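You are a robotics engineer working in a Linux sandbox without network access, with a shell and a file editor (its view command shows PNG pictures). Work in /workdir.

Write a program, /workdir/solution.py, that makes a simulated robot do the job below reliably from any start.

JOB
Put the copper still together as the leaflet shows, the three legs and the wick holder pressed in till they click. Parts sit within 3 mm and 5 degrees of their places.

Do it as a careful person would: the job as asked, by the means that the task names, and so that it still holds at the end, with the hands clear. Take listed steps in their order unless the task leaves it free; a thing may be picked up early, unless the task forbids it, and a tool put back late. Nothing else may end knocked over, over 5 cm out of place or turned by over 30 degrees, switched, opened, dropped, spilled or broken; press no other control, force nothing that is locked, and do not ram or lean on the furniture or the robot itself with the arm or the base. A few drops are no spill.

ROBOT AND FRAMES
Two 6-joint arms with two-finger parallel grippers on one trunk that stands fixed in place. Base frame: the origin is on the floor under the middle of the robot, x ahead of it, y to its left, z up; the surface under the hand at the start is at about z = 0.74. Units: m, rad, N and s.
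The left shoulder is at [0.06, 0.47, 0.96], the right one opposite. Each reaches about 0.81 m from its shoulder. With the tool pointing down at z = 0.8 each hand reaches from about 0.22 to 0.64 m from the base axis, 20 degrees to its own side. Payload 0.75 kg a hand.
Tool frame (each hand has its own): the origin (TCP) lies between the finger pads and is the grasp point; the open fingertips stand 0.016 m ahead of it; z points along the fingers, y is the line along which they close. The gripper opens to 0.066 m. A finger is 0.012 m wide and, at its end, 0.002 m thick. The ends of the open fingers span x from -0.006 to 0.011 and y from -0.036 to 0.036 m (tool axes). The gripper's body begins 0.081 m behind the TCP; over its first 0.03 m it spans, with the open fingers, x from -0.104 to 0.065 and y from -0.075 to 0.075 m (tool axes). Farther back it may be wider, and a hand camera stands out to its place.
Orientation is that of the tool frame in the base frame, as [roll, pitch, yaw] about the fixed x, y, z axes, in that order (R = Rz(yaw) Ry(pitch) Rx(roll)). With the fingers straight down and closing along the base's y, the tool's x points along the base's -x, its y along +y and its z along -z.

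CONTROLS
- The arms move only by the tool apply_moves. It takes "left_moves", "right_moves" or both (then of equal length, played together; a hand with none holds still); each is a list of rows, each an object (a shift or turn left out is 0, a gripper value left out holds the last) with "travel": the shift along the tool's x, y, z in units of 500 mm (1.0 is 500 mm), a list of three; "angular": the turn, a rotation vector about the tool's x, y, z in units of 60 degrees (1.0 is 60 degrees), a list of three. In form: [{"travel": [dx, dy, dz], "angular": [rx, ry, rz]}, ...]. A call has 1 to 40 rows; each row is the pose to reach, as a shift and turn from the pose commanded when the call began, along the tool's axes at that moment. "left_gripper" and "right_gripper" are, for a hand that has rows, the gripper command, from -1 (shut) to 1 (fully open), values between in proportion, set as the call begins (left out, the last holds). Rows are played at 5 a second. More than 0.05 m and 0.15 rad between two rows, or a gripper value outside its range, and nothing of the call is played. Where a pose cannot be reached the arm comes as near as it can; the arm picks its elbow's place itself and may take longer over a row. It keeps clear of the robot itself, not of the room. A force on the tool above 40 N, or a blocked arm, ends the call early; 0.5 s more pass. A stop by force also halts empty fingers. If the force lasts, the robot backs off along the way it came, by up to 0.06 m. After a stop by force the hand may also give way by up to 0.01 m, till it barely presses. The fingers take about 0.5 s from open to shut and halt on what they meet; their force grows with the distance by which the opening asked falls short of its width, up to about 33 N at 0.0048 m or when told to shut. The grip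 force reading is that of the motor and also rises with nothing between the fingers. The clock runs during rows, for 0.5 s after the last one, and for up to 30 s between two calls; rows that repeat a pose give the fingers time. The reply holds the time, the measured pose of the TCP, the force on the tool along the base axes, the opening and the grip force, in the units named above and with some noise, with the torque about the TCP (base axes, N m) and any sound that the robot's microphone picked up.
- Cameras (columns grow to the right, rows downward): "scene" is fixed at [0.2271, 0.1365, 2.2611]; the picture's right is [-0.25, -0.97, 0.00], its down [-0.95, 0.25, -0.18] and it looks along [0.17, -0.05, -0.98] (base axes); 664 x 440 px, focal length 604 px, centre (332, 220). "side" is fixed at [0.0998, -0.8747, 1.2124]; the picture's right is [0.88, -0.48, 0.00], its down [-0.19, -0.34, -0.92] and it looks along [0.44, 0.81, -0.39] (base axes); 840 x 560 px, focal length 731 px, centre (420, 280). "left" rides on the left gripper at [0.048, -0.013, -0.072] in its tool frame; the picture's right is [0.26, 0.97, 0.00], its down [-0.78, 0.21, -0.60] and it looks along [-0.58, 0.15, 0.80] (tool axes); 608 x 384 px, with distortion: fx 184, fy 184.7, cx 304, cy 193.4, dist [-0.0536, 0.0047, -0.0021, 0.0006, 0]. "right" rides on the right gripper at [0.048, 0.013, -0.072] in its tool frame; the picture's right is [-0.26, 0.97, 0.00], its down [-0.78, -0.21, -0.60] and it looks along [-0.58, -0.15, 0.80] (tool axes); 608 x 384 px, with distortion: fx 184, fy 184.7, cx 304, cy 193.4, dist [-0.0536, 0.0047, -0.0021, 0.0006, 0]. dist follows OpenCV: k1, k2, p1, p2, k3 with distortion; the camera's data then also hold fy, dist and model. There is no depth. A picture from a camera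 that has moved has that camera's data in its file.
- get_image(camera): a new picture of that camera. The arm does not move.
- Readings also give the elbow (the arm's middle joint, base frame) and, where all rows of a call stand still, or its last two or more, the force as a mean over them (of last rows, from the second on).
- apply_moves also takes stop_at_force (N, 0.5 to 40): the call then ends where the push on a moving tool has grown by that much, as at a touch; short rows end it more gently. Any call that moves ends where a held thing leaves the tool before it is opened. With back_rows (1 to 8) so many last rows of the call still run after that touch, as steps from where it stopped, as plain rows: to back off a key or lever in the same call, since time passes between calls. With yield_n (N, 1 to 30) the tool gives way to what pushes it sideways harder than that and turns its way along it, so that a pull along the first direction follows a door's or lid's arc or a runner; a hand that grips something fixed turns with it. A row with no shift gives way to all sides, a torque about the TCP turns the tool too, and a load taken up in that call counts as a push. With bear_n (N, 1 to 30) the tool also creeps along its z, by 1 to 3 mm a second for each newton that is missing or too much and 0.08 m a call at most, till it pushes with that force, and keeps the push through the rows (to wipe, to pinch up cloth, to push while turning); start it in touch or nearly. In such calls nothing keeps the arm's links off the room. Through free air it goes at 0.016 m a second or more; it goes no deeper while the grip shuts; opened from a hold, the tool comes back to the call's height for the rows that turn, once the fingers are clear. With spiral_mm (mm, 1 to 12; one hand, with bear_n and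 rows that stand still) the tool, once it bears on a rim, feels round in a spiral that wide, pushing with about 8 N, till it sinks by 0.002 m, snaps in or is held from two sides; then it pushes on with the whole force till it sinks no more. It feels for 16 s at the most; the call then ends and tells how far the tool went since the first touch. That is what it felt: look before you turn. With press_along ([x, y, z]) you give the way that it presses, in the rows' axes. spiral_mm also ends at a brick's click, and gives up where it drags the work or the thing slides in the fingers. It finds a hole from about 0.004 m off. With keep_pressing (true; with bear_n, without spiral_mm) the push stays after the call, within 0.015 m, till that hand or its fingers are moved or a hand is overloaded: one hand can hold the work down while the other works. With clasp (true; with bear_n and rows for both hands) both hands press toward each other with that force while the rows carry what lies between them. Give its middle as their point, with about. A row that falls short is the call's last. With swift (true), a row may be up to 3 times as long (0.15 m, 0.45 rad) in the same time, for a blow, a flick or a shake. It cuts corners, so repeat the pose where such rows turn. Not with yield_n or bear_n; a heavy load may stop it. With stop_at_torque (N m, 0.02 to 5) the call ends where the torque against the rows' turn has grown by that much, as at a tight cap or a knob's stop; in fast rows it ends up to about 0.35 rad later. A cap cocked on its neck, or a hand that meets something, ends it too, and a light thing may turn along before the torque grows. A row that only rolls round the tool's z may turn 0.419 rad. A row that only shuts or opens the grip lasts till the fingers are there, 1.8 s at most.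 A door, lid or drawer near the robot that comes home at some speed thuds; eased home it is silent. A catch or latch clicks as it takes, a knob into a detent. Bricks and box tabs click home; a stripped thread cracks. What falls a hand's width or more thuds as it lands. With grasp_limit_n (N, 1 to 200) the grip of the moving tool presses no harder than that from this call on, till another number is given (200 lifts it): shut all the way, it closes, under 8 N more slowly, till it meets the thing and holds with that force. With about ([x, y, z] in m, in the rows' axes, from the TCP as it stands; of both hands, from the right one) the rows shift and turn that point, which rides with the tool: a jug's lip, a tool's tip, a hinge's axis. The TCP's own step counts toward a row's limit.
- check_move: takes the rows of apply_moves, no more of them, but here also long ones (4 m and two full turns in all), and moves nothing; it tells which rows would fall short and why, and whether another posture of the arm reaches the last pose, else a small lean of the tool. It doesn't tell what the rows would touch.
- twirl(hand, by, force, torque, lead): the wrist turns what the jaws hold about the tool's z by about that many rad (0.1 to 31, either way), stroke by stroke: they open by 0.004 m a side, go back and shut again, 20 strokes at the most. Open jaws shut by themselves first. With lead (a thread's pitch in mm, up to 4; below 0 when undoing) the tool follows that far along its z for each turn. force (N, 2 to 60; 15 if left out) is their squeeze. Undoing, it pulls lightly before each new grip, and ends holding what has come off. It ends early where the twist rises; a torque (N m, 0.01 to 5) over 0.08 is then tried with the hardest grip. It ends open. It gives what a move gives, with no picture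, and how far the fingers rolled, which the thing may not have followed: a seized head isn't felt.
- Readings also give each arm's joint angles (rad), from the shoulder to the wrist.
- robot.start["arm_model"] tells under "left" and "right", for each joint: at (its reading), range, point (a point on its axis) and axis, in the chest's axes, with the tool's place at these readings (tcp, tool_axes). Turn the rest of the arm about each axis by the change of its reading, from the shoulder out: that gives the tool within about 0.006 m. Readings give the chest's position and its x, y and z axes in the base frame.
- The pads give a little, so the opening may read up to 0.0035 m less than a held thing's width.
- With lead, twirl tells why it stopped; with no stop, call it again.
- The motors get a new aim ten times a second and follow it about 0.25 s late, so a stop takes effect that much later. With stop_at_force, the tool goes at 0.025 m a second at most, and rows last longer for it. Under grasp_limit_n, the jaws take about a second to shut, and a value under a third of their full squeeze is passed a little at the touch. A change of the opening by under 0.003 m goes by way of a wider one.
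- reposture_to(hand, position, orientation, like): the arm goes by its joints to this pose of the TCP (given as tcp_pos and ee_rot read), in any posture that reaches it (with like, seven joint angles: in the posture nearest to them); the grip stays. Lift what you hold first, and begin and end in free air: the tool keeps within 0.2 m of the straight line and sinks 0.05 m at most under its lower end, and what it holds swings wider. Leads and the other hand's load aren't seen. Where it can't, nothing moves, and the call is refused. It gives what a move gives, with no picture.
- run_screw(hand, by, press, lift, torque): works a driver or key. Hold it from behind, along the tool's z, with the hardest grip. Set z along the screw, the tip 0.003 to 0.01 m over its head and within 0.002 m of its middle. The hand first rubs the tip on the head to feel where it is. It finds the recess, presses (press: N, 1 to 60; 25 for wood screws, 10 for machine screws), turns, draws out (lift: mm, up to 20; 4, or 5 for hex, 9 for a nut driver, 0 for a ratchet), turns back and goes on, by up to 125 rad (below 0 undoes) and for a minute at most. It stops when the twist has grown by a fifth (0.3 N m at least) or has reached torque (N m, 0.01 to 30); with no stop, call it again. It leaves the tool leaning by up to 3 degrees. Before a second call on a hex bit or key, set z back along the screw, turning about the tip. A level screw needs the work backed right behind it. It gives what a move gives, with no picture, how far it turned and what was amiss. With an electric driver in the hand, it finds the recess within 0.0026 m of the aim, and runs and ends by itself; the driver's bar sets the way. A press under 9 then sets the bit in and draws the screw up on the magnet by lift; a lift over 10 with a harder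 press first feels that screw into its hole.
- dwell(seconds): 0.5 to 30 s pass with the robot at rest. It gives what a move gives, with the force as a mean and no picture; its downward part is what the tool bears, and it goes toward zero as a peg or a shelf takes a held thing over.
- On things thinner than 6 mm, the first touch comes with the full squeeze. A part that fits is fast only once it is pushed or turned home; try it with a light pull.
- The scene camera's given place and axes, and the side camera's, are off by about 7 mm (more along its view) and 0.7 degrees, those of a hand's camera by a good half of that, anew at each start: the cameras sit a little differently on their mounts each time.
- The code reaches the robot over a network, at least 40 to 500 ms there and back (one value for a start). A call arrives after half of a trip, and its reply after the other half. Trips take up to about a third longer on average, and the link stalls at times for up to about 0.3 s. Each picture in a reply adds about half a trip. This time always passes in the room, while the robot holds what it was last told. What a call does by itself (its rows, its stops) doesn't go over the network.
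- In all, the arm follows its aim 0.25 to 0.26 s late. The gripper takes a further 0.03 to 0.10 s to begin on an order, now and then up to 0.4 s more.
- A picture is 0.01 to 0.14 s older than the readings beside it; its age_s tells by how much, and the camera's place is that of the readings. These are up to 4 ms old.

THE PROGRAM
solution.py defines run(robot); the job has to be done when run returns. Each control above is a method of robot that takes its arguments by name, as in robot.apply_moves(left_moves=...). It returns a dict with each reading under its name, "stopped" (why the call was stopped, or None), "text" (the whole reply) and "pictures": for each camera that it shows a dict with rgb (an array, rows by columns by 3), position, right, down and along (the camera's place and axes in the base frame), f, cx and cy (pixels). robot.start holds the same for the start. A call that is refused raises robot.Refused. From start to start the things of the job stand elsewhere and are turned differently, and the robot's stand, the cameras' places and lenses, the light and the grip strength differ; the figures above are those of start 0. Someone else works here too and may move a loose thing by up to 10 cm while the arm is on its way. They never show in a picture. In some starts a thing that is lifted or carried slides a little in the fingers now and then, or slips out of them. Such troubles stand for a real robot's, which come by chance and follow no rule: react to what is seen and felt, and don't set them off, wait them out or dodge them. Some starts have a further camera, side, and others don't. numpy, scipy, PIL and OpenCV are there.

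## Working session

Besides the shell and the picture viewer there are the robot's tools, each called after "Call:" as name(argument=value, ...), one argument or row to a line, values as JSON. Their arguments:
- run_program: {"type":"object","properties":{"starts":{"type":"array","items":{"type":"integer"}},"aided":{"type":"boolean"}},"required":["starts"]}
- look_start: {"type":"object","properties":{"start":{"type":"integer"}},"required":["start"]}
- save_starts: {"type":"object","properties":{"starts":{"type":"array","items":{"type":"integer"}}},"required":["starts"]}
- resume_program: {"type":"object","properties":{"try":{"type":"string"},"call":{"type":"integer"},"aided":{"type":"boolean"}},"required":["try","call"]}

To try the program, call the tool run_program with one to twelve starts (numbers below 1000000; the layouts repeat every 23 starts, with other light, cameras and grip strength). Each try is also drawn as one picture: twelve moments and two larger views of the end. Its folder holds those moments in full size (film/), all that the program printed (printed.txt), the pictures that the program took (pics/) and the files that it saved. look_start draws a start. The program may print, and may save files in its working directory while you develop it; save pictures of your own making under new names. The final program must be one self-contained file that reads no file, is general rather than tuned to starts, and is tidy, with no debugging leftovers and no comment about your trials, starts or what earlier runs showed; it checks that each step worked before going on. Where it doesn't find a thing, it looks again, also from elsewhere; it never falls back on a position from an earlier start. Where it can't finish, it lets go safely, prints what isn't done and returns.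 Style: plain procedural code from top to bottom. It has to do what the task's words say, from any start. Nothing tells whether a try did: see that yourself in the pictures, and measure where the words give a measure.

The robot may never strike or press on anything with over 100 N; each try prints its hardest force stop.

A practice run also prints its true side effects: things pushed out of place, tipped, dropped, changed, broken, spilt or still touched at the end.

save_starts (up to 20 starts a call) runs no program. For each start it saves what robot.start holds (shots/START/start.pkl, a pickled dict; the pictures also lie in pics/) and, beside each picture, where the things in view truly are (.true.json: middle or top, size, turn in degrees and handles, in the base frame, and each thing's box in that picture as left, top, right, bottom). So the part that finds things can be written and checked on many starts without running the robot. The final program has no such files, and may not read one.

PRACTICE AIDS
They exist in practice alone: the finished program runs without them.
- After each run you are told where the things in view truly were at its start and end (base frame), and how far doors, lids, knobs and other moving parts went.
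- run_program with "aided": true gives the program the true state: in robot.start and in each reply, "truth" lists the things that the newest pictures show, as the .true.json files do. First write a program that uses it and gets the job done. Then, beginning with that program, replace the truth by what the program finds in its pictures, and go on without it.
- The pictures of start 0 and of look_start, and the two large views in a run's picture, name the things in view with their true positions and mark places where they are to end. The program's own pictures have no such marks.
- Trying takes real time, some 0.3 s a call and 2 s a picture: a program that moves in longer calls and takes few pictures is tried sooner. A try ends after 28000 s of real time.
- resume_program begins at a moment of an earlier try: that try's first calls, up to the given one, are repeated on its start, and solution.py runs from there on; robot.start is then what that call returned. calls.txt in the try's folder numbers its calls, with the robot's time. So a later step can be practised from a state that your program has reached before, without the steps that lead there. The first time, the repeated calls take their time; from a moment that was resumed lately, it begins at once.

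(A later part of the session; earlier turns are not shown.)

```bash
cd /workdir; cat src/c_model.py src/d_fit.py
```

```text
# ---------------------------------------------------------------- the arm's geometry

HANDS = ('left', 'right')
SHOULDER = {'left': frame((0.06, 0.47, 0.96)), 'right': frame((0.06, -0.47, 0.96))}
UPPER_ARM, FOREARM, WRIST_TO_TCP = np.array([0.0595, 0, 0.3]), 0.3, 0.1998
LOWEST, HIGHEST = np.array([-2.9, -1.6, 0.42, -2.9, 0.13, -2.9]), np.array([2.9, 1.205, 2.9, 2.9, 2.12, 2.9])


def links(q):
    """Frames of the upper arm, forearm and tool, seen from the shoulder."""
    upper = about(2, q[..., 0]) @ about(1, q[..., 1])
    fore = upper @ frame(UPPER_ARM) @ about(1, q[..., 2])
    wrist = fore @ frame(Z * FOREARM) @ about(2, q[..., 3]) @ about(1, q[..., 4]) @ about(2, q[..., 5])
    return upper, fore, wrist @ frame(Z * WRIST_TO_TCP)


def joints_for(T):
    """Joint angles for tool poses seen from the shoulder, elbow up; not a number where out of reach."""
    wrist = T[..., :3, 3] - WRIST_TO_TCP * T[..., :3, 2]
    out, up, upper = np.hypot(wrist[..., 0], wrist[..., 1]), wrist[..., 2], np.linalg.norm(UPPER_ARM)
    crook = np.arctan2(UPPER_ARM[0], UPPER_ARM[2])
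    cosine = (out ** 2 + up ** 2 - upper ** 2 - FOREARM ** 2) / (2 * upper * FOREARM)
    bend = np.arccos(np.where(np.abs(cosine) < 1, cosine, np.nan))
    lift = np.arctan2(out, up) - np.arctan2(FOREARM * np.sin(bend), upper + FOREARM * np.cos(bend))
    M = about(1, -lift - bend) @ about(2, -heading(wrist)) @ T
    return np.stack([heading(wrist), lift - crook, bend + crook, np.arctan2(M[..., 1, 2], M[..., 0, 2]),
                     np.arccos(np.clip(M[..., 2, 2], -1, 1)), np.arctan2(M[..., 2, 1], -M[..., 2, 0])], -1)


def joint_twists(q):
    """The twist that each joint gives the tool, as columns, in the shoulder's frame."""
    upper, fore, tool = links(q)
    wrist = apply(fore, Z * FOREARM)
    axes = np.array([Z, upper[:3, 1], upper[:3, 1], fore[:3, 2], (fore @ about(2, q[3]))[:3, 1], tool[:3, 2]])
    return np.c_[cross(np.array([0 * Z, 0 * Z, fore[:3, 3], wrist, wrist, wrist]), axes), axes].T


# ---------------------------------------------------------------- what is believed
# Every thing, camera and arm has a pose in its parent's frame and six entries in one shared covariance.
# An arm is a chain: root, joints (with their offsets), flange, and the hand itself, whose pose is a passing error.

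POSE, PARENT, SLOT = {}, {}, {}
COV = np.zeros((6 * 38, 6 * 38))
JOINTS, OPENING = {}, {}


def enter(name, T, shifts, turns, parent=None):
    """Takes a thing into the model afresh, this uncertain (mm, degrees) along and about its own axes."""
    k = SLOT.setdefault(name, slice(6 * len(SLOT), 6 * len(SLOT) + 6))
    POSE[name], PARENT[name] = T, parent
    COV[k, :] = COV[:, k] = 0
    doubt(name, shifts, turns)


def doubt(name, shifts, turns, pivot=None):
    """Makes a pose less certain, along and about the axes of some pivot in its frame or else of its middle."""
    spreads = adjoint(frame(MIDDLE.get(name, 0)) if pivot is None else pivot) * np.r_[np.ones(3) * shifts * MM, np.ones(3) * turns * DEG]
    spreads[5] *= name not in ROUND
    COV[SLOT[name], SLOT[name]] += spreads @ spreads.T


def forget(name):
    POSE.pop(name, None)
    PARENT.pop(name, None)


def loosen(hand, way):
    """A hand's passing error fades, and a new one comes, as its joints go that far (rad)."""
    keep, k = np.exp(-way / 0.5), SLOT[hand]
    POSE[hand] = screw(keep * twist_of(POSE[hand]))
    COV[k, :] *= keep
    COV[:, k] *= keep
    doubt(hand, 0.4 * np.sqrt(1.02 - keep ** 2), 0.09 * np.sqrt(1.05 - keep ** 2))


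def world(name, joints=None):
    if name is None:
        return EYE
    T = POSE[name]
    if T.ndim == 1:
        T = links((joints or JOINTS)[name.split()[0]] + T)[2]
    return world(PARENT[name], joints) @ T


def centre(name):
    return apply(world(name), MIDDLE[name])


def basis(name, joints=None):
    """How the errors of the model move a thing: a twist in the world for each of them."""
    if name is None:
        return np.zeros((6, len(COV)))
    B = basis(PARENT[name], joints)
    if POSE[name].ndim == 1:
        B[:, SLOT[name]] = adjoint(world(PARENT[name])) @ joint_twists((joints or JOINTS)[name.split()[0]] + POSE[name])
    else:
        B[:, SLOT[name]] = adjoint(world(name, joints))
    return B


def correct(x):
    for name, T in POSE.items():
        POSE[name] = T + x[SLOT[name]] if T.ndim == 1 else T @ screw(x[SLOT[name]])


def hand_over(name, parent):
    """Lets a thing ride with another parent from now on."""
    T, F = world(name), np.eye(len(COV))
    F[SLOT[name]] = adjoint(inv(T)) @ (basis(name) - basis(parent))
    COV[:] = F @ COV @ F.T
    POSE[name], PARENT[name] = inv(world(parent)) @ T, parent


def rides_with(name, parent):
    return name is not None and (name == parent or rides_with(PARENT[name], parent))


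def held(hand):
    return next((name for name in PARTS if PARENT.get(name) == hand), None)


def tool_at(hand, q):
    return POSE[hand + ' root'] @ links(q + POSE[hand + ' joints'])[2] @ POSE[hand + ' flange'] @ POSE[hand]


def reach(hand, T):
    """The joint readings that truly put the tool at these poses."""
    return joints_for(inv(POSE[hand + ' root']) @ T @ inv(POSE[hand + ' flange'] @ POSE[hand])) - POSE[hand + ' joints']


def allowed(q, beyond=0.0):
    """Whether postures keep within the joints' ranges, or that little beyond, with the wrist ahead of the shoulder."""
    ahead = UPPER_ARM[0] * np.cos(q[..., 1]) + UPPER_ARM[2] * np.sin(q[..., 1]) + FOREARM * np.sin(q[..., 1] + q[..., 2])
    return np.all((q > LOWEST - beyond) & (q < HIGHEST + beyond), -1) & (ahead > 0.07)


def other(hand):
    return HANDS[hand == 'left']


def things():
    return [name for name in POSE if name in SOLIDS]


def arm_bodies(hand, joints, opening):
    tool, (upper, fore, _) = world(hand, joints), POSE[hand + ' root'] @ np.array(links(joints[hand]))
    return {hand + ' finger': (FINGERS[1], tool @ frame(Y * opening / 2)), hand + ' thumb': (FINGERS[-1], tool @ frame(-Y * opening / 2)),
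            hand + ' gripper': (GRIPPER, tool), hand + ' forearm': (LIMB, fore),
            hand + ' upper arm': (LIMB, upper @ frame(R=swing(Z, unit(UPPER_ARM))))}


def scenery(view):
    """All known bodies as they stood when a picture was taken."""
    bodies = {name: (SOLIDS[name], world(name, view['joints'])) for name in things()}
    for hand in HANDS:
        bodies.update(arm_bodies(hand, view['joints'], view['opening'][hand]))
    return bodies


# ---------------------------------------------------------------- pictures

def camera_pose(picture):
    u, _, vt = np.linalg.svd(np.array([picture['right'], picture['down'], picture['along']], float).T)
    return frame(picture['position'], u @ vt)


def colour_bins(rgb):
    """The cell of each colour in a grid of two hues and brightness."""
    r, g, b = np.moveaxis(np.log(np.float32(rgb) + 12), -1, 0)
    cells = np.arcsinh(2.4 * (r - g)) / 0.12 + 8.5, np.arcsinh(2.1 * (g - b)) / 0.15 + 5.5, g / 0.3 - 7.8
    return np.ravel_multi_index([c.astype(np.int16) for c in cells], COLOUR_GRID, mode='clip').astype(np.int16)


def colour_shares(bins, blur, weights=None):
    counts = np.bincount(bins.ravel(), weights, np.prod(COLOUR_GRID)).reshape(COLOUR_GRID)
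    return gaussian_filter(counts / (counts.sum() + 1e-9), blur).ravel()


COLOUR_GRID, FAINT = (28, 22, 12), 20
SHADES = np.array([colour_shares(colour_bins([list(bytes.fromhex(c)) for c in SWATCHES[stuff].split()]), 1) for stuff in SWATCHES])


def make_view(camera, picture):
    return dict(eye=camera + ' eye', joints=dict(JOINTS), opening=dict(OPENING), rgb=np.asarray(picture['rgb'], np.uint8),
                f=np.array([picture['f'], picture.get('fy', picture['f'])]), c=np.array([picture['cx'], picture['cy']]) - 0.5,
                dist=np.array(picture.get('dist', np.zeros(5)), float), size=np.array(np.shape(picture['rgb'])[1::-1]))


def posed(view):
    """The view with its tones, and its camera where the model now has it."""
    if 'tones' not in view:
        mix = np.array([[1 / 3, 1 / 3, 1 / 3], [1.3, -1.3, 0], [0, 0.8, -0.8]])
        view['tones'] = cv2.GaussianBlur(cv2.transform(view['rgb'].astype(np.float32), mix), (0, 0), 0.6)
    return dict(view, T=world(view['eye'], view['joints']))


def project(view, P):
    P = apply(inv(view['T']), P)
    depth = np.maximum(P[..., 2], 1e-3)
    x, y = P[..., 0] / depth, P[..., 1] / depth
    k1, k2, p1, p2, k3 = view['dist']
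    r = np.minimum(x * x + y * y, 9)
    grow = 1 + r * (k1 + r * (k2 + r * k3))
    return np.stack([x * grow + 2 * p1 * x * y + p2 * (r + 2 * x * x),
                     y * grow + p1 * (r + 2 * y * y) + 2 * p2 * x * y], -1) * view['f'] + view['c']


def inside(view, uv, margin=3):
    return np.all((uv > margin) & (uv < view['size'] - 1 - margin), axis=-1)


def sample(image, uv):
    uv, how = uv.astype(np.float32), cv2.INTER_LINEAR if image.ndim == 3 else cv2.INTER_NEAREST
    return cv2.remap(image, uv[..., 0], uv[..., 1], how, borderMode=cv2.BORDER_REPLICATE)


def edges_of(body, eye, spacing):
    """A body's creases and outlines as seen from an eye: points, and the way across the edge at each."""
    solids, T = body
    points, tangents = [np.zeros((0, 3))], [np.zeros((0, 3))]
    for solid in solids:
        if solid['drawn']:
            S = T @ solid['place']
            p, t, _ = outline(solid, apply(inv(S), eye), spacing * max(np.linalg.norm(apply(T, solid['middle']) - eye), 0.06))
            points.append(apply(S, p))
            tangents.append(t @ S[:3, :3].T)
    P = np.vstack(points)
    side = cross(unit(P - eye), np.vstack(tangents))
    keep = np.linalg.norm(side, axis=1) > 0.25
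    return P[keep], unit(side[keep])


def unhidden(bodies, eye, P, side, owner, pixel):
    """Which edge points an eye really sees, with pixels that wide (rad)."""
    ray, far = unit(P - eye), np.linalg.norm(P - eye, axis=1)
    rays = unit(np.vstack([ray - 0.8 * pixel * side, ray + 0.8 * pixel * side]))
    depth, _, which = (a.reshape(2, -1) for a in cast(bodies, eye, rays))
    slack = 0.3 * MM + far * pixel
    return (depth.max(0) > far - slack) & np.any(which == owner, 0) & ~np.any((which != owner) & (depth < far - 3 * slack), 0)


def edges_in(view, bodies, names, spacing):
    """The edges of the named bodies that a view should show: points, pixels, normals in the picture and owners."""
    eye, pixel, order = view['T'][:3, 3], 1 / view['f'][0], list(bodies)
    found = [edges_of(bodies[name], eye, spacing * pixel) for name in names]
    owner = np.repeat([order.index(name) for name in names], [len(P) for P, _ in found])
    P, side = (np.vstack(a) for a in zip(*found))
    uv = project(view, P)
    keep = np.flatnonzero(inside(view, uv) & (unit(P - eye) @ view['T'][:3, 2] > 0.3))
    keep = keep[unhidden(bodies.values(), eye, P[keep], side[keep], owner[keep], pixel)]
    P, uv = P[keep], uv[keep]
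    along = unit(project(view, P + 1e-4 * cross(side[keep], unit(P - eye))) - uv)
    return P, uv, along[:, ::-1] * [-1, 1], np.array(order)[owner[keep]]


def edge_peaks(view, uv, normal, width):
    """Across each edge sample, the places and strengths of the picture's edges."""
    step = 0.5 if width < 7 else 1.0
    offsets = np.arange(-width - 2 * step, width + 2.1 * step, step)
    normal = normal[:, None]
    line = uv[:, None] + offsets[:, None] * normal
    before, on, after = (sample(view['tones'], line + k * normal[..., ::-1] * [-1, 1]) for k in (-1.2, 0, 1.2))
    mean = (before + on + after) / 3
    across = np.sum((mean[:, 2:] - mean[:, :-2]) ** 2, -1) / (2 * step) ** 2
    skew = np.sum((after - before)[:, 1:-1] ** 2, -1) / 2.4 ** 2
    g = np.sqrt(across)
    a, b, c = g[:, :-2], g[:, 1:-1], g[:, 2:]
    strength = np.where((b > a) & (b >= c), (across / (across + 6 * skew + FAINT))[:, 1:-1], 0)
    place = offsets[2:-2] + step * np.clip((c - a) / (2 * (2 * b - a - c) + 1e-6), -0.5, 0.5)
    best = np.argsort(-strength, 1)[:, :5]
    return np.take_along_axis(place, best, 1), np.take_along_axis(strength, best, 1)


def in_sight(view, bodies, name):
    """Whether a body may be in a view, and large enough there to be of use."""
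    if name not in SOLIDS:
        return view['eye'].split()[0] == name.split()[0]
    to = apply(bodies[name][1], MIDDLE[name]) - view['T'][:3, 3]
    far = np.linalg.norm(to)
    half = np.arctan(np.linalg.norm(view['size'] / view['f']) / 2) + 0.1
    return SIZE[name] / far * view['f'][0] > 5 and angle(to, view['T'][:3, 2]) < half + np.arcsin(min(1, SIZE[name] / far))


def fit(views, names, widths=(6, 3), x=None):
    """Finds the errors of the model that lay the named bodies' edges on the edges in the pictures. Changes nothing."""
    x = np.zeros(len(COV)) if x is None else x
    kept, result = dict(POSE), dict(x=0 * x, score=-np.inf, count={}, match={}, pairs=[])
    for width in widths:
        correct(x)
        pairs, rows, twists, peaks = [], [], [], []
        for view in map(posed, views):
            bodies = scenery(view)
            seen = [name for name in names if in_sight(view, bodies, name)]
            if not seen:
                continue
            P, uv, normal, owner = edges_in(view, bodies, seen, 2.5 if width < 7 else 4)
            if len(P) == 0:
                continue
            slope = np.stack([np.sum((project(view, P + 1e-5 * e) - uv) * normal, 1) for e in np.eye(3)], 1) * 1e5
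            place, strength = edge_peaks(view, uv, normal, width)
            eye = basis(view['eye'], view['joints'])
            for name in np.unique(owner):
                k = owner == name
                pairs.append((str(name), view['eye'], int(k.sum())))
                rows.append(np.c_[slope[k], cross(P[k], slope[k])])
                twists.append(basis(name if name in SOLIDS else name.split()[0], view['joints']) - eye)
                peaks.append((place[k], strength[k]))
        POSE.update(kept)
        if not pairs:
            return result
        counts = np.array([count for _, _, count in pairs])
        first, pair = np.cumsum(counts) - counts, np.repeat(np.arange(len(pairs)), counts)
        G, B = np.vstack(rows), np.vstack(twists)
        place, strength = (np.vstack(a) for a in zip(*peaks))
        S, before = B @ COV @ B.T, B @ x
        place = place + np.sum(G * before.reshape(-1, 6)[pair], 1)[:, None]
        # Neighbouring samples err together, so each body counts as only so many of them.
        worth = (1 / (4 + counts / 30))[pair]
        y = before
        for sigma in np.geomspace(width / 2.2, max(0.55, width / 6), 8):
            like = strength * np.exp(-0.5 * ((place - np.sum(G * y.reshape(-1, 6)[pair], 1)[:, None]) / sigma) ** 2)
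            share = like / (like.sum(1, keepdims=True) + 0.15) * (worth / sigma ** 2)[:, None]
            H = block_diag(*np.add.reduceat(G[:, :, None] * (G * share.sum(1)[:, None])[:, None], first))
            g = np.add.reduceat(G * np.sum(share * place, 1)[:, None], first).ravel()
            pull = np.linalg.solve(np.eye(len(S)) + H @ S, g)
            y = y + 1.3 * (S @ pull - y)
        x = COV @ B.T @ pull
    hit = np.max(strength * np.exp(-0.5 * ((place - np.sum(G * (S @ pull).reshape(-1, 6)[pair], 1)[:, None]) / 0.8) ** 2), 1)
    owner = np.array([name for name, _, _ in pairs])[pair]
    return dict(x=x, B=B, S=S, H=H, g=g, pairs=pairs, hits=np.add.reduceat(hit, first) / counts,
                count={str(name): int(np.sum(owner == name)) for name in np.unique(owner)},
                match={str(name): float(hit[owner == name].mean()) for name in np.unique(owner)},
                score=float(np.sum(worth * np.log((hit + 0.15) / 0.35)) - pull @ S @ pull / 2))


def best_fit(views, names, tries, widths):
    """The best of several fits, begun at errors drawn from the model's own uncertainty."""
    values, vectors = np.linalg.eigh(COV)
    draws = np.random.default_rng(0).normal(size=(tries, len(COV))) * np.sqrt(np.maximum(values, 0)) @ vectors.T
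    draws[0] = 0
    return max((fit(views, names, widths, x) for x in draws), key=lambda result: result['score'])


def accept(result, least=0.25):
    """Takes a fit into the model, leaving out the bodies whose edges were not found."""
    if result['pairs']:
        use = np.repeat([hit > least and count > 7 for hit, (_, _, count) in zip(result['hits'], result['pairs'])], 6)
        H, gain = result['H'] * use, COV @ result['B'].T
        solve = np.linalg.inv(np.eye(len(H)) + H @ result['S'])
        correct(gain @ solve @ (result['g'] * use))
        COV[:] -= gain @ solve @ H @ gain.T
        COV[:] = (COV + COV.T) / 2
    return result
```

```bash
cd /workdir; cat src/b_shapes.py src/e_find.py
```

```text
# ---------------------------------------------------------------- the kit, in mm

def square(x, y, half, zs, stuff):
    return block((x - half, x + half), (y - half, y + half), zs, stuff)


def finger(side):
    """One finger in the tool's frame with the grip shut; its inner face slopes away from the tip."""
    def face(x, z, off=0.0):
        return x, side * (0.2 + 0.093 * (16 - z) + off), z

    tip = [face(8.8, 16), face(-1.4, 16)]
    back = [face(8.8, 16, 1), (18.5, side * 20.1, -30)]
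    root = [(x, side * y, z) for x, z in ((20, -40), (25, -44), (27.5, -50), (26.5, -57), (20, -85), (-22, -85), (-24, -55))
            for y in (6, 26)]
    return [hull(tip + back + [face(-1.4, 16, 1), face(19.5, -38), face(-24.3, -50), (19.5, side * 23, -38),
                               (-24.3, side * 26, -50), face(-24, -60), face(20, -60)], DARK, drawn=False),
            hull(root, DARK, drawn=False),
            mark([face(19.5, -38), *tip, face(-24.3, -50)], -side * Y),
            mark([face(10.7, -42), face(2.6, -2.1), face(-15.2, -53)], -side * Y), mark(back, X)]


POT_AXIS, COOLER_AXIS, BASE_TOP = np.array([-65.0, -4.0]), np.array([80.0, -4.0]), 22.2
LEG_HOLES = 44 * level(np.radians([90, 210, 330]))[:, :2]
LEGS = ('first leg', 'second leg', 'third leg')
LEG = [lathe([(0, 0, STEEL), (4.5, 0), (5.5, 1), (5.5, 12.2, GREEN), (8, 12.2), (8, 78), (3.9, 78, STEEL), (3.9, 85.5),
              (2.5, 87), (0, 87)])]
SOLIDS = {
    'base': [block((-135, 135), (-66, 66), (0, BASE_TOP), WALNUT), mouth(*POT_AXIS, BASE_TOP, 24.5),
             mouth(*COOLER_AXIS, BASE_TOP, 18.6), *[mouth(*POT_AXIS + hole, BASE_TOP, 5.9) for hole in LEG_HOLES],
             square(80, 48, 7.9, (BASE_TOP, 141.3), BRASS), square(80, 48, 4.9, (141.3, 174), BRASS),
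             mark([(x, y, BASE_TOP) for x, y in ((-18, -59.2), (52, -59.2), (52, -44.7), (-18, -44.7), (-18, -59.2))])],
    'left tray': [block((-125, 125), (-160, 160), (0, 8), PINE), block((-108, 108), (108, 141.6), (8, 21.8), PINE),
                  mouth(38.2, 125, 21.8, 6.4), mouth(86, 125, 21.8, 3.4),
                  *[block((-111, -1), (y - 2.8, y + 2.8), (8, 16.5), PINE) for y in (-115, -65)]],
    'right tray': [block((-125, 125), (-160, 160), (0, 8), PINE), square(-71.8, 130, 13.8, (8, 49), PINE),
                   square(73.2, 130, 13.8, (8, 21.6), PINE), square(88.1, 50, 21.9, (8, 19.7), PINE),
                   square(80.1, -60, 17.9, (8, 23.9), PINE)],
    'leaflet': [hull([(x, y + k, z) for x in (-214, 214) for y, z in ((0, 3), (153, 260)) for k in (0, 3)], PAPER),
                block((-212, 212), (4, 193), (0, 3), PAPER),
                hull([(x, y, z) for x in (-130, 130) for y, z in ((8, 0), (135, 210), (170, 0))], PAPER, drawn=False)],
    'burner': [lathe([(0, 0, STEEL), (23, 0), (24, 1), (24, 26), (22, 28.4, STEEL), (11, 32.2), (11, 38), (6.3, 38),
                      (6.3, 26), (0, 26)])],
    'wick holder': [lathe([(0, 0, BRASS), (5, 0), (6, 1), (6, 8.2), (11.8, 8.2), (11.8, 17), (4, 17), (4, 20),
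                           (3.4, 20, WHITE), (3.4, 27), (2.4, 28), (0, 28)])],
    **{leg: LEG for leg in LEGS},
    'ring': [lathe([(33, 0, GREEN), (54, 0), (54, 5), (33, 5)]), *[mouth(*hole, 5, 4.5) for hole in LEG_HOLES]],
    'pot': [lathe([(0, 0, COPPER), (30.9, 0), (30.9, 4.3), (39.1, 11), (41.5, 20), (41.7, 29), (40.5, 37), (37, 45),
                   (29.3, 53.5), (28.4, 54, BRASS), (28.4, 70), (26, 70), (26, 55, COPPER), (38, 29), (30, 5), (0, 5)])],
    'grid': [lathe([(0, 0, STEEL), (25, 0), (25, 1.7), (3.3, 1.7), (3.3, 14.8), (7, 14.8), (7, 25), (6, 26), (0, 26)])],
    'column': [lathe([(23, 0, BRASS), (24.8, 0), (25.6, 0.8), (25.6, 9.5, COPPER), (28.4, 9.5), (28.4, 46), (26.5, 46),
                      (26.5, 11.5, BRASS), (23, 9.5)])],
    'onion head': [lathe([(0, 0, BRASS), (24.6, 0), (25.4, 0.8), (25.4, 10.4, COPPER), (29, 10.5), (30.5, 14), (30.9, 20),
                          (28.9, 26), (23.6, 32), (12.9, 37.5), (9.5, 42.1, BRASS), (9.5, 53), (7.2, 53),
                          (5.1, 51.5), (5.1, 40), (0, 40)])],
    'bottle': [lathe([(0, 0, BROWN), (17, 0), (18, 1), (18, 36), (17.2, 41.5), (8.8, 48.8), (8.8, 60), (6, 60), (6, 45),
                      (0, 45)])],
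    'funnel': [lathe([(0, 0, WHITE), (4.3, 0), (4.3, 13.8), (8.4, 14), (19, 27.2), (19, 36), (16.7, 36), (16.7, 28.2),
                      (0, 15)])],
    'bracket': [lathe([(29.8, 0, GREEN), (36, 0), (36, 7.6), (29.8, 7.6)]), square(0, 52, 10.9, (0, 30), GREEN),
                block((-7, 7), (33, 43), (0, 7.6), GREEN, drawn=False),
                mark([(5.2 * a, 52 + 5.2 * b, 30) for a, b in ((1, 1), (1, -1), (-1, -1), (-1, 1), (1, 1))])],
    'cooling pot': [lathe([(0, 0, COPPER), (3.5, 0), (3.5, 9.8), (25.5, 9.8), (28.7, 11.8), (28.7, 44.3, BRASS), (33, 44.3),
                           (33, 47.5), (28.7, 47.5, COPPER), (28.7, 78), (27.5, 78), (27.5, 11.8), (0, 11.8)])],
    'coil': [lathe([(21, 0.4, COPPER), (22, 0.4), (24, 1.4), (25, 3.4), (25, 49.5), (24, 51.5), (22, 52.5), (20, 51.5),
                    (19, 49.5), (19, 3)], plain=23),
             lathe([(0, 68, COPPER), (4, 68, BRASS), (9.5, 72.1), (9.5, 88), (7.2, 88), (5.2, 86.5), (5.2, 74), (0, 74)])],
    'pipe': [lathe([(0, 27.7, BRASS), (4.5, 27.7), (4.5, 37.4), (8.1, 37.4), (8.1, 39.6), (7.3, 39.6, COPPER), (7.3, 69.8),
                    (4.1, 69.8), (4.1, 58), (0, 58)], at(-72.5)),
             lathe([(0, 0, BRASS), (4.5, 0), (4.5, 9.7), (8.1, 9.7), (8.1, 12), (6.2, 12, COPPER), (6.2, 19), (5.7, 21),
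                    (5.7, 29.7), (0, 29.7)], at(72.5)),
             tube((-68.5, 0, 48.2), (-27, 0, 50.8), 5.7, COPPER), tube((-27, 0, 50.8), (68, 0, 34.7), 5.7, COPPER),
             tube((68, 0, 34.7), (72.5, 0, 29.7), 5.7, COPPER)],
    'thermometer': [lathe([(0, 0, STEEL), (2.5, 0), (2.5, 13.9), (15, 13.9), (15, 23, WHITE), (0, 23)])],
}
FURNITURE, FLOORS = ('leaflet', 'left tray', 'right tray'), ('left tray', 'right tray', 'base')
PARTS = [name for name in SOLIDS if name != 'base' and name not in FURNITURE]
ROUND = [name for name in PARTS if name not in ('ring', 'bracket', 'pipe')]
SKIN = {name: skin(solids, 0.003 if name in PARTS else 0.004) for name, solids in SOLIDS.items()}
MIDDLE = {name: Z * (P[:, 2].min() + P[:, 2].max()) / 2 for name, P in SKIN.items()}
MIDDLE['base'] = Z * BASE_TOP * MM
SIZE = {name: np.linalg.norm(P - MIDDLE[name], axis=1).max() for name, P in SKIN.items()}

HOLDERS = {'ring': [('left tray', at(-56, -90, 16.5, yaw)) for yaw in range(0, 120, 15)], 'pipe': [('right tray', at(0.7, 130, 11.7))],
           **{leg: [('left tray', at(x, 125, 9.6))] for leg, x in zip(LEGS, (-5, -47, -89))}}
SWATCHES = {COPPER: '78310d a24f1a 7f2b06 5c1b05 ac470d aa5e2a 6e3415 ab6c41 4c0d02 cf996e 2e0601',
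            BRASS: '6c3e0f 5f2904 925c0d 804306 9e7220 7f5729 491602 bd9847 bc9f6f f2ebc1 2d1304 2a0801',
            GREEN: '568564 71936f 37371f 827b5e 373017 6c5c37 433415 546143 9eaf9c 2b3e29 292f1c',
            STEEL: 'f8f8f3 cdc5b7 bba882 ae956a c9b99d 988d7a b28f5a 7d6e57 97703d 8b8e89 636052 605139',
            WHITE: 'fdfefb f2ece0 d0c5ad b4a283 87816d 937c5d a8a99c 4f4939 70583c 575548',
            BROWN: '351209 421d11 6a2f1d 2a120b 56351e 4f2a11 3a2114 6a3a29 3d1909 37271a 644436',
            WALNUT: 'b3793a 955c26 ce9352 6c3d17 ac8052 7d532b b58f6a c2a78e e9e1d8 48210a',
            PINE: 'e0c797 ad9a6b fcf6ca a58957 c6b998 fdfdea 745d34 b68c4e 735227 75613e 5d3815 ffffff ffffff ffffff',
            PAPER: 'a1957d cbb7a0 c8c2af b39d7e 776b58 8a7557 7c5e3e 4e402c 46301c 5a2e15'}

FINGERS = {side: finger(side) for side in (1, -1)}
GRIPPER = [block((-28, 28), (-72, 72), (-112, -81), DARK, drawn=False), block((-25, 26), (-60, 60), (-81, -68.5), DARK, drawn=False),
           block((-104, -28), (-28, 28), (-140, -81), DARK, drawn=False), block((-36, 36), (-36, 36), (-215, -112), DARK, drawn=False)]
HOUSING = [block((25, 66), (-36, 36), (-112, -62), DARK)]
LIMB = [block((-35, 35), (-35, 35), (0, 300), DARK, drawn=False)]
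TRUNK = [block((60, 168), (-620, 620), (830, 835), DARK), *[lathe([(0, 990, DARK), (80, 990), (0, 1000)], at(60, y)) for y in (470, -470)]]


# ---------------------------------------------------------------- searching pictures for a thing
# A picture is unrolled round the plumb line through its camera. A thing then looks the same all along a row,
# so one template for each row and attitude scores every place on the table.

BENCH = np.stack(np.meshgrid(np.arange(0.22, 0.86, 0.0035), np.arange(-0.68, 0.68, 0.0035)), -1).reshape(-1, 2)
DIRECTIONS, EDGE_POINTS, COLOUR_POINTS = 8, 48, 16
TEMPLATES = {}


def tinted(view):
    """Like posed, and with how each colour speaks for each material rather than for the bench."""
    shown = posed(view)
    if 'bins' not in view:
        bins, eye = colour_bins(cv2.GaussianBlur(view['rgb'], (0, 0), 0.6)), shown['T'][:3, 3]
        P = np.insert(BENCH[::13], 2, TABLE, 1)
        uv, rays = project(shown, P), unit(P - eye)
        ahead = rays @ shown['T'][:3, 2]
        free = np.isinf(cast([body for name, body in scenery(view).items() if name not in SOLIDS or name == 'leaflet'], eye, rays)[0])
        area = (free & inside(shown, uv) & (ahead > 0.35)) * np.abs(rays[:, 2] / np.maximum(ahead, 0.35)) ** 3
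        odds = np.zeros((NOTHING + 1, SHADES.shape[1]), np.float32)
        odds[:len(SHADES)] = np.clip(np.log((SHADES + 3e-5) / (colour_shares(sample(bins, uv[None]), 0.8, area) + 1e-4)) / 3, -0.7, 1)
        # Print is told by its many dark marks, so each colour has a second cell for where the picture is that busy.
        light = np.log(view['tones'][..., 0] + 12)
        busy = cv2.blur(np.float32(cv2.morphologyEx(light, cv2.MORPH_BLACKHAT, np.ones((7, 7))) > 0.15), (17, 17)) > 0.12
        view['bins'], view['odds'] = bins + np.int16(busy * odds.shape[1]), np.tile(odds, 2)
        view['odds'][PAPER] = np.r_[odds[PAPER] / 2 - 0.7, odds[PAPER] / 2 + 0.7]
    return posed(view)


def unroll(view):
    """A view's evidence for edges of each direction and for each material, by angle from the plumb line and bearing.
    Arms, leaflet and known parts are left out."""
    view = tinted(view)
    eye, step = view['T'][:3, 3], 1 / view['f'][0]
    widest = min(1.2, np.arctan((np.linalg.norm(BENCH - eye[:2], axis=1).max() + 0.1) / (eye[2] - TABLE)))
    rows, columns = 4 * int(widest / step / 4), 4 * int(np.pi / 2 * 0.75 * np.sin(widest) / step)
    down, bearing = np.arange(-2, rows + 4, 4)[:, None, None] * step, np.arange(-2.5, columns + 4, 4) * 2 * np.pi / columns
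    rays = np.sin(down) * level(bearing) - np.cos(down) * Z
    bodies = [body for name, body in scenery(view).items() if name not in FLOORS]
    hidden = np.isfinite(cast(bodies, eye, rays.reshape(-1, 3))[0]).reshape(rays.shape[:2]) | (rays @ view['T'][:3, 2] < 0.35)
    grid = cv2.resize(np.dstack([project(view, eye + rays), hidden]).astype(np.float32), None, fx=4, fy=4)[4:-4, 4:-4]
    shown = inside(view, grid[..., :2]) & (grid[..., 2] == 0)
    tones = sample(view['tones'], grid)
    a = cv2.Sobel(tones, -1, 0, 1, scale=1 / 8)
    b = cv2.Sobel(tones, -1, 1, 0) * np.float32(step * columns / 16 / np.pi / np.sin((np.arange(rows) + 0.5) * step))[:, None, None]
    aa, ab, bb = (np.einsum('ijk,ijk->ij', u, v) for u, v in ((a, a), (a, b), (b, b)))
    edges = []
    for turn in np.arange(DIRECTIONS) * np.pi / DIRECTIONS:
        c, s = np.float32([np.cos(turn), np.sin(turn)])
        across = c * c * aa + 2 * c * s * ab + s * s * bb
        edges.append(cv2.dilate(across / (across + 6 * (aa + bb - across) + 25), np.ones((3, 3))))
    clutter = 0.3 + 0.6 * cv2.blur(sum(edges) / DIRECTIONS, (15, 15))
    bins, maps = sample(view['bins'], grid), np.zeros((2, DIRECTIONS + NOTHING + 1, rows + 1, columns), np.int8)
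    for k in range(DIRECTIONS + len(SHADES)):
        layer = 60 * (np.log((edges[k] + 0.12) / clutter) if k < DIRECTIONS else view['odds'][k - DIRECTIONS][bins]) * shown
        maps[0, k, :-1], maps[1, k, :-1] = np.tile(layer[:, ::2], 2), np.tile(layer[:, 1::2], 2)
    return dict(eye=eye, step=step, columns=columns, shown=shown, maps=np.lib.stride_tricks.sliding_window_view(maps, columns // 2, 3))


def lying(name, yaw, tilt, spin=0.0):
    """A thing's pose with its middle at the origin: spun about its own axis, tilted, and turned about the upright."""
    return about(2, yaw) @ about(0, tilt) @ about(2, spin) @ frame(-MIDDLE[name])


def template(name, yaw, tilt, spin, down, far):
    """Edge points and coloured points about a thing's middle, as seen from that angle off the plumb line along +x."""
    key = (name, *np.round([yaw, tilt, spin, down, far], 2))
    if key not in TEMPLATES:
        body = SOLIDS[name], lying(name, yaw, tilt, spin)
        eye = far * (np.cos(down) * Z - np.sin(down) * X)
        P, side = edges_of(body, eye, SIZE[name] / 14 / far)
        keep = np.flatnonzero(unhidden([body], eye, P, side, 0, 1.2 * MM / far))
        length = len(keep) * SIZE[name] / 14
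        keep = keep[np.linspace(0, len(keep) - 1, EDGE_POINTS).astype(int)]
        k = np.arange(120) + 0.5
        spots = SIZE[name] * np.sqrt(k / 120)[:, None] * level(k * 2.4) @ swing(Z, unit(eye)).T
        depth, stuff, _ = cast([body], eye, unit(spots - eye))
        hit = np.flatnonzero(np.isfinite(depth))
        hit = hit[np.linspace(0, 0.9 * (len(hit) - 1), COLOUR_POINTS).astype(int)]
        TEMPLATES[key] = np.vstack([P[keep], eye + unit(spots - eye)[hit] * depth[hit, None]]), side[keep], stuff[hit], length
    return TEMPLATES[key]


def add_scores(scores, name, sheet, tilt, spin, places):
    """Adds one view's evidence for a thing with its middle at each place, for each of its turns about the upright."""
    step, columns, turns, to = sheet['step'], sheet['columns'], len(scores), places - sheet['eye']
    row = np.round(np.arctan2(np.hypot(to[:, 0], to[:, 1]), -to[:, 2]) / (2 * step)).astype(int)
    column = np.round(heading(to) / (4 * np.pi) * columns).astype(int) % (columns // 2)
    last = len(sheet['shown'])
    seen = np.flatnonzero((2 * row < last) & sheet['shown'][np.minimum(2 * row, last - 1), 2 * column])
    if len(seen) == 0:
        return
    rows, index = np.unique(row[seen], return_inverse=True)
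    down = rows * 2 * step
    far = -np.mean(to[seen, 2]) / np.cos(down)
    sights, sight = np.unique(np.c_[np.round(down / 0.17) * 0.17, 2 ** np.round(np.log2(far))], axis=0, return_inverse=True)
    middles = (far[:, None] * (np.sin(down)[:, None] * X - np.cos(down)[:, None] * Z))[:, None]
    ahead = np.round(heading(to[seen]) / (2 * np.pi) * turns).astype(int)
    for turn in range(turns):
        yaw = 2 * np.pi * turn / turns
        near = round(yaw / np.pi * 6) * np.pi / 6
        P, side, stuff, length = (np.array(a)[sight] for a in zip(*[template(name, near, tilt, spin, *s) for s in sights]))
        R = rot(Z * (yaw - near))
        P, side = unit(P @ R.T + middles), side @ R.T
        round_way = level(heading(P[:, :EDGE_POINTS]) + np.pi / 2)
        across = np.arctan2(np.sum(side * round_way, 2), np.sum(side * cross(P[:, :EDGE_POINTS], round_way), 2))
        layer = np.c_[np.round(across / np.pi * DIRECTIONS).astype(int) % DIRECTIONS, DIRECTIONS + stuff]
        shift = np.round(heading(P) / (2 * np.pi) * columns).astype(int) % columns
        found = sheet['maps'][shift % 2, layer, np.minimum(np.arccos(-P[..., 2]) / step, last).astype(int), shift // 2]
        total = found[:, :EDGE_POINTS].sum(1, np.int16) + found[:, EDGE_POINTS:].sum(1, np.int16) * (EDGE_POINTS // COLOUR_POINTS)
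        count = length / far / step / 2.5
        scores[(turn + ahead) % turns, seen] += total[index, column[seen]] * (count / (4 + count / 30) / 60 / EDGE_POINTS)[index]


def ground(xy):
    """The height of the table, or of the tray or base that lies there."""
    height = np.full(np.shape(xy)[:-1], TABLE)
    for name in FLOORS:
        if name in POSE:
            corner, T = SOLIDS[name][0]['P'].max(0), world(name)
            height[np.all(np.abs((xy - T[:2, 3]) @ T[:2, :2]) < corner[:2], -1)] = TABLE + corner[2]
    return height


def rest_height(name, tilt, spin=0.0):
    """How high a thing's middle is when it rests on a flat face with that tilt."""
    return -apply(lying(name, 0, tilt, spin), SKIN[name])[:, 2].min()


def other_rests(name):
    """The tilts at which a part can lie: on those sides of its section's hull that are under its centre."""
    if name not in ROUND:
        return {'bracket': [np.pi - 0.28], 'pipe': [np.pi / 2, -np.pi / 2]}.get(name, [])
    section = np.vstack([solid['P'] for solid in SOLIDS[name]])
    section = np.vstack([section, section * [-1, 1]])
    section = section[ConvexHull(section).vertices]
    sides = np.roll(section, -1, 0) - section
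    along = np.sum(([0, SKIN[name][:, 2].mean()] - section) * unit(sides), 1)
    under = (along > 0) & (along < np.linalg.norm(sides, axis=1)) & (np.linalg.norm(sides, axis=1) > 6 * MM)
    return [tilt for tilt in heading(sides[under]) % (2 * np.pi) if 0.5 < tilt < 3.2]


def proposals(name, sheets, tilt, spots, count, spin=0.0, lift=0.0):
    """The likeliest poses of a thing with that tilt, among some spots on the bench or that high above them."""
    floor = np.full(len(spots), TABLE) if name not in PARTS else ground(spots) + lift
    places = np.c_[spots, floor + (rest_height(name, tilt, spin) if name in PARTS else MIDDLE[name][2])]
    swept = SIZE[name] * (np.sin(tilt) if name in ROUND else 1)
    turns = max(1, int(2 * np.pi * swept / (0.008 if name in PARTS else 0.011)))
    scores = np.zeros((turns, len(places)), np.float32)
    for sheet in sheets:
        add_scores(scores, name, sheet, tilt, spin, places)
    if name == 'leaflet':
        scores[:turns // 2] = -np.inf  # it faces the robot
    best, found = scores.max(0), []
    for _ in range(count):
        k = best.argmax()
        yaw = 2 * np.pi * scores[:, k].argmax() / turns
        found.append((float(best[k]), frame(places[k]) @ lying(name, yaw, tilt, spin)))
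        best[np.linalg.norm(spots - spots[k], axis=1) < 0.02] = -np.inf
    return found


def colour_evidence(views, name):
    """How far the colours in the views speak for a thing at its pose in the model."""
    total = 0.0
    for view in map(tinted, views):
        bodies, eye = scenery(view), view['T'][:3, 3]
        if in_sight(view, bodies, name):
            P = apply(bodies[name][1], SKIN[name][::max(1, len(SKIN[name]) // 80)] * 0.9 + MIDDLE[name] * 0.1)
            uv, rays = project(view, P), unit(P - eye)
            depth, stuff, _ = cast([bodies.pop(name)], eye, rays)
            beyond, behind, _ = cast(bodies.values(), eye, rays)
            seen = (depth < beyond) & inside(view, uv) & (rays @ view['T'][:3, 2] > 0.3)
            odds = view['odds'][:, sample(view['bins'], uv[None])[0]]
            gain = np.choose(stuff, odds) - np.maximum(np.choose(behind, odds), 0)
            count = 3 * seen.mean() * SIZE[name] / np.linalg.norm(P[0] - eye) * view['f'][0]
            total += gain[seen].sum() / max(1, seen.sum()) * count / (4 + count / 30)
    return total


def try_pose(name, T, views):
    """Fits a thing to the views from a guess. Gives the evidence for it, the share of its edges found and its pose."""
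    enter(name, T, *((4, 8) if name in PARTS else ((5, 5, 0.2), (0.05, 0.05, 2))))
    result = fit(views, [name], (7, 4, 3))
    POSE[name] = T = T @ screw(result['x'][SLOT[name]])
    evidence = result['score'] + colour_evidence(views, name)
    taken = any(np.linalg.norm(centre(part) - centre(name)) < 0.012 for part in things() if part in ROUND and part != name)
    forget(name)
    return evidence - 1000 * (taken and name in ROUND), result['match'].get(name, 0), T


def vacant(name, spots):
    """The spots where a thing could be without cutting into a known one."""
    if name.endswith('tray'):
        spots = spots[spots[:, 1] * (1 if name.startswith('left') else -1) > 0]
    for known in things() if name != 'leaflet' else ():
        P = apply(inv(world(known)), np.c_[spots, ground(spots) + 0.012])
        if name not in PARTS:
            if known not in PARTS:
                low, high = SKIN[known].min(0), SKIN[known].max(0)
                spots = spots[np.maximum(low - P, P - high)[:, :2].max(1) > (0.04 if name == 'base' else 0.09)]
        elif known in ROUND:
            girth = 0.02 if known in LEGS else 0.6 * (SIZE[known] + min(SIZE[name], 0.03))
            spots = spots[np.linalg.norm(P - MIDDLE[known], axis=1) > girth]
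        elif known == 'leaflet':
            spots = spots[(np.abs(P[:, 0]) > 0.22) | (P[:, 1] < 0)]
        elif known == 'base':
            spots = spots[distance(square(80, 48, 7.9, (0, 174), BRASS), P) > 0.012]
    return spots


def search(name, views, sheets, spots, thorough=False):
    """Looks for a thing among some spots, upright and in every way it can lean or lie. Gives trials of try_pose."""
    forget(name)
    spots, guesses = vacant(name, spots), []
    if len(spots):
        found = proposals(name, sheets, 0, spots, 4 if name in PARTS else 7)
        near = np.any([np.linalg.norm(spots - apply(T, MIDDLE[name])[:2], axis=1) < 0.02 for _, T in found], 0)
        tilts = [0.28] * (name in ROUND) + other_rests(name)
        for tilt in tilts:
            found += proposals(name, sheets, tilt, spots if thorough else spots[near], 3)
        found.sort(key=lambda proposal: -proposal[0])
        if thorough and name in ROUND:
            near = np.linalg.norm(spots - apply(found[0][1], MIDDLE[name])[:2], axis=1) < 0.02
            for tilt in np.arange(0.6, np.pi, 0.3):
                if np.abs(tilt - np.array(tilts)).min() > 0.15:
                    found += proposals(name, sheets, tilt, spots[near], 1)
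            found.sort(key=lambda proposal: -proposal[0])
        for score, T in found:
            rivals = sum(np.linalg.norm(apply(T, MIDDLE[name]) - apply(G, MIDDLE[name])) < 0.025 for G in guesses)
            likely = score > (0.3 if thorough else 0.55) * found[0][0] or len(guesses) < 2
            if likely and len(guesses) < (14 if thorough else 7) and (rivals < (5 if thorough else 2) or T[2, 2] > 0.999):
                guesses.append(T)
    return [try_pose(name, T, views) for T in guesses]


def search_askew(name, views, sheets):
    """Like search, for a part that may have fallen anyhow and be propped up on others."""
    tilts, spins = np.arange(0, 1.6 if name == 'ring' else 3.2, 0.26), np.arange(8 if name in ('bracket', 'pipe') else 1) * 45 * DEG
    found = [(*proposals(name, sheets, tilt, BENCH, 1, spin, lift)[0], tilt, spin) for tilt in tilts for spin in spins for lift in (0.005, 0.035)]
    finer = []
    for _, T, tilt, spin in sorted(found, key=lambda proposal: -proposal[0])[:10]:
        near = BENCH[np.linalg.norm(BENCH - apply(T, MIDDLE[name])[:2], axis=1) < 0.035]
        finer += [proposals(name, sheets, tilt, near, 1, spin, lift)[0] for lift in np.arange(0, 0.075, 0.008)]
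    return [try_pose(name, T, views) for _, T in sorted(finer, key=lambda proposal: -proposal[0])[:12]]


def ranked(trials):
    return sorted([*trials, (-np.inf, 0, None)], key=lambda trial: -trial[0])


def recognise(name, views, sheets, spots, guesses=(), thorough=False, enough=20):
    """Takes a thing into the model if the views show it, trying some guesses first. Gives the trials, best first."""
    trials = ranked(try_pose(name, T, views) for T in guesses)
    if trials[0][0] < 25 or trials[0][1] < 0.45:
        trials = ranked(trials + search(name, views, sheets, spots, thorough))
    if thorough:
        turns = [EYE] + [turn_about(Z * SKIN[name][:, 2].mean(), np.pi * Y)] * (name in ROUND)
        turns += [at(yaw=yaw) for yaw in range(15, 120, 15) if name == 'ring']
        trials = ranked(try_pose(name, T @ turn, views) for _, match, T in trials[:3] if match for turn in turns)
    evidence, match, T = trials[0]
    trace('recognise', name, round(max(evidence, -99)), round(match, 2))
    if evidence > enough and match > 0.33:
        enter(name, T, *((2, 3) if name in PARTS else ((3, 3, 0.2), (0.05, 0.05, 1))))
        accept(fit(views, [name], (3,)))
    return trials
```

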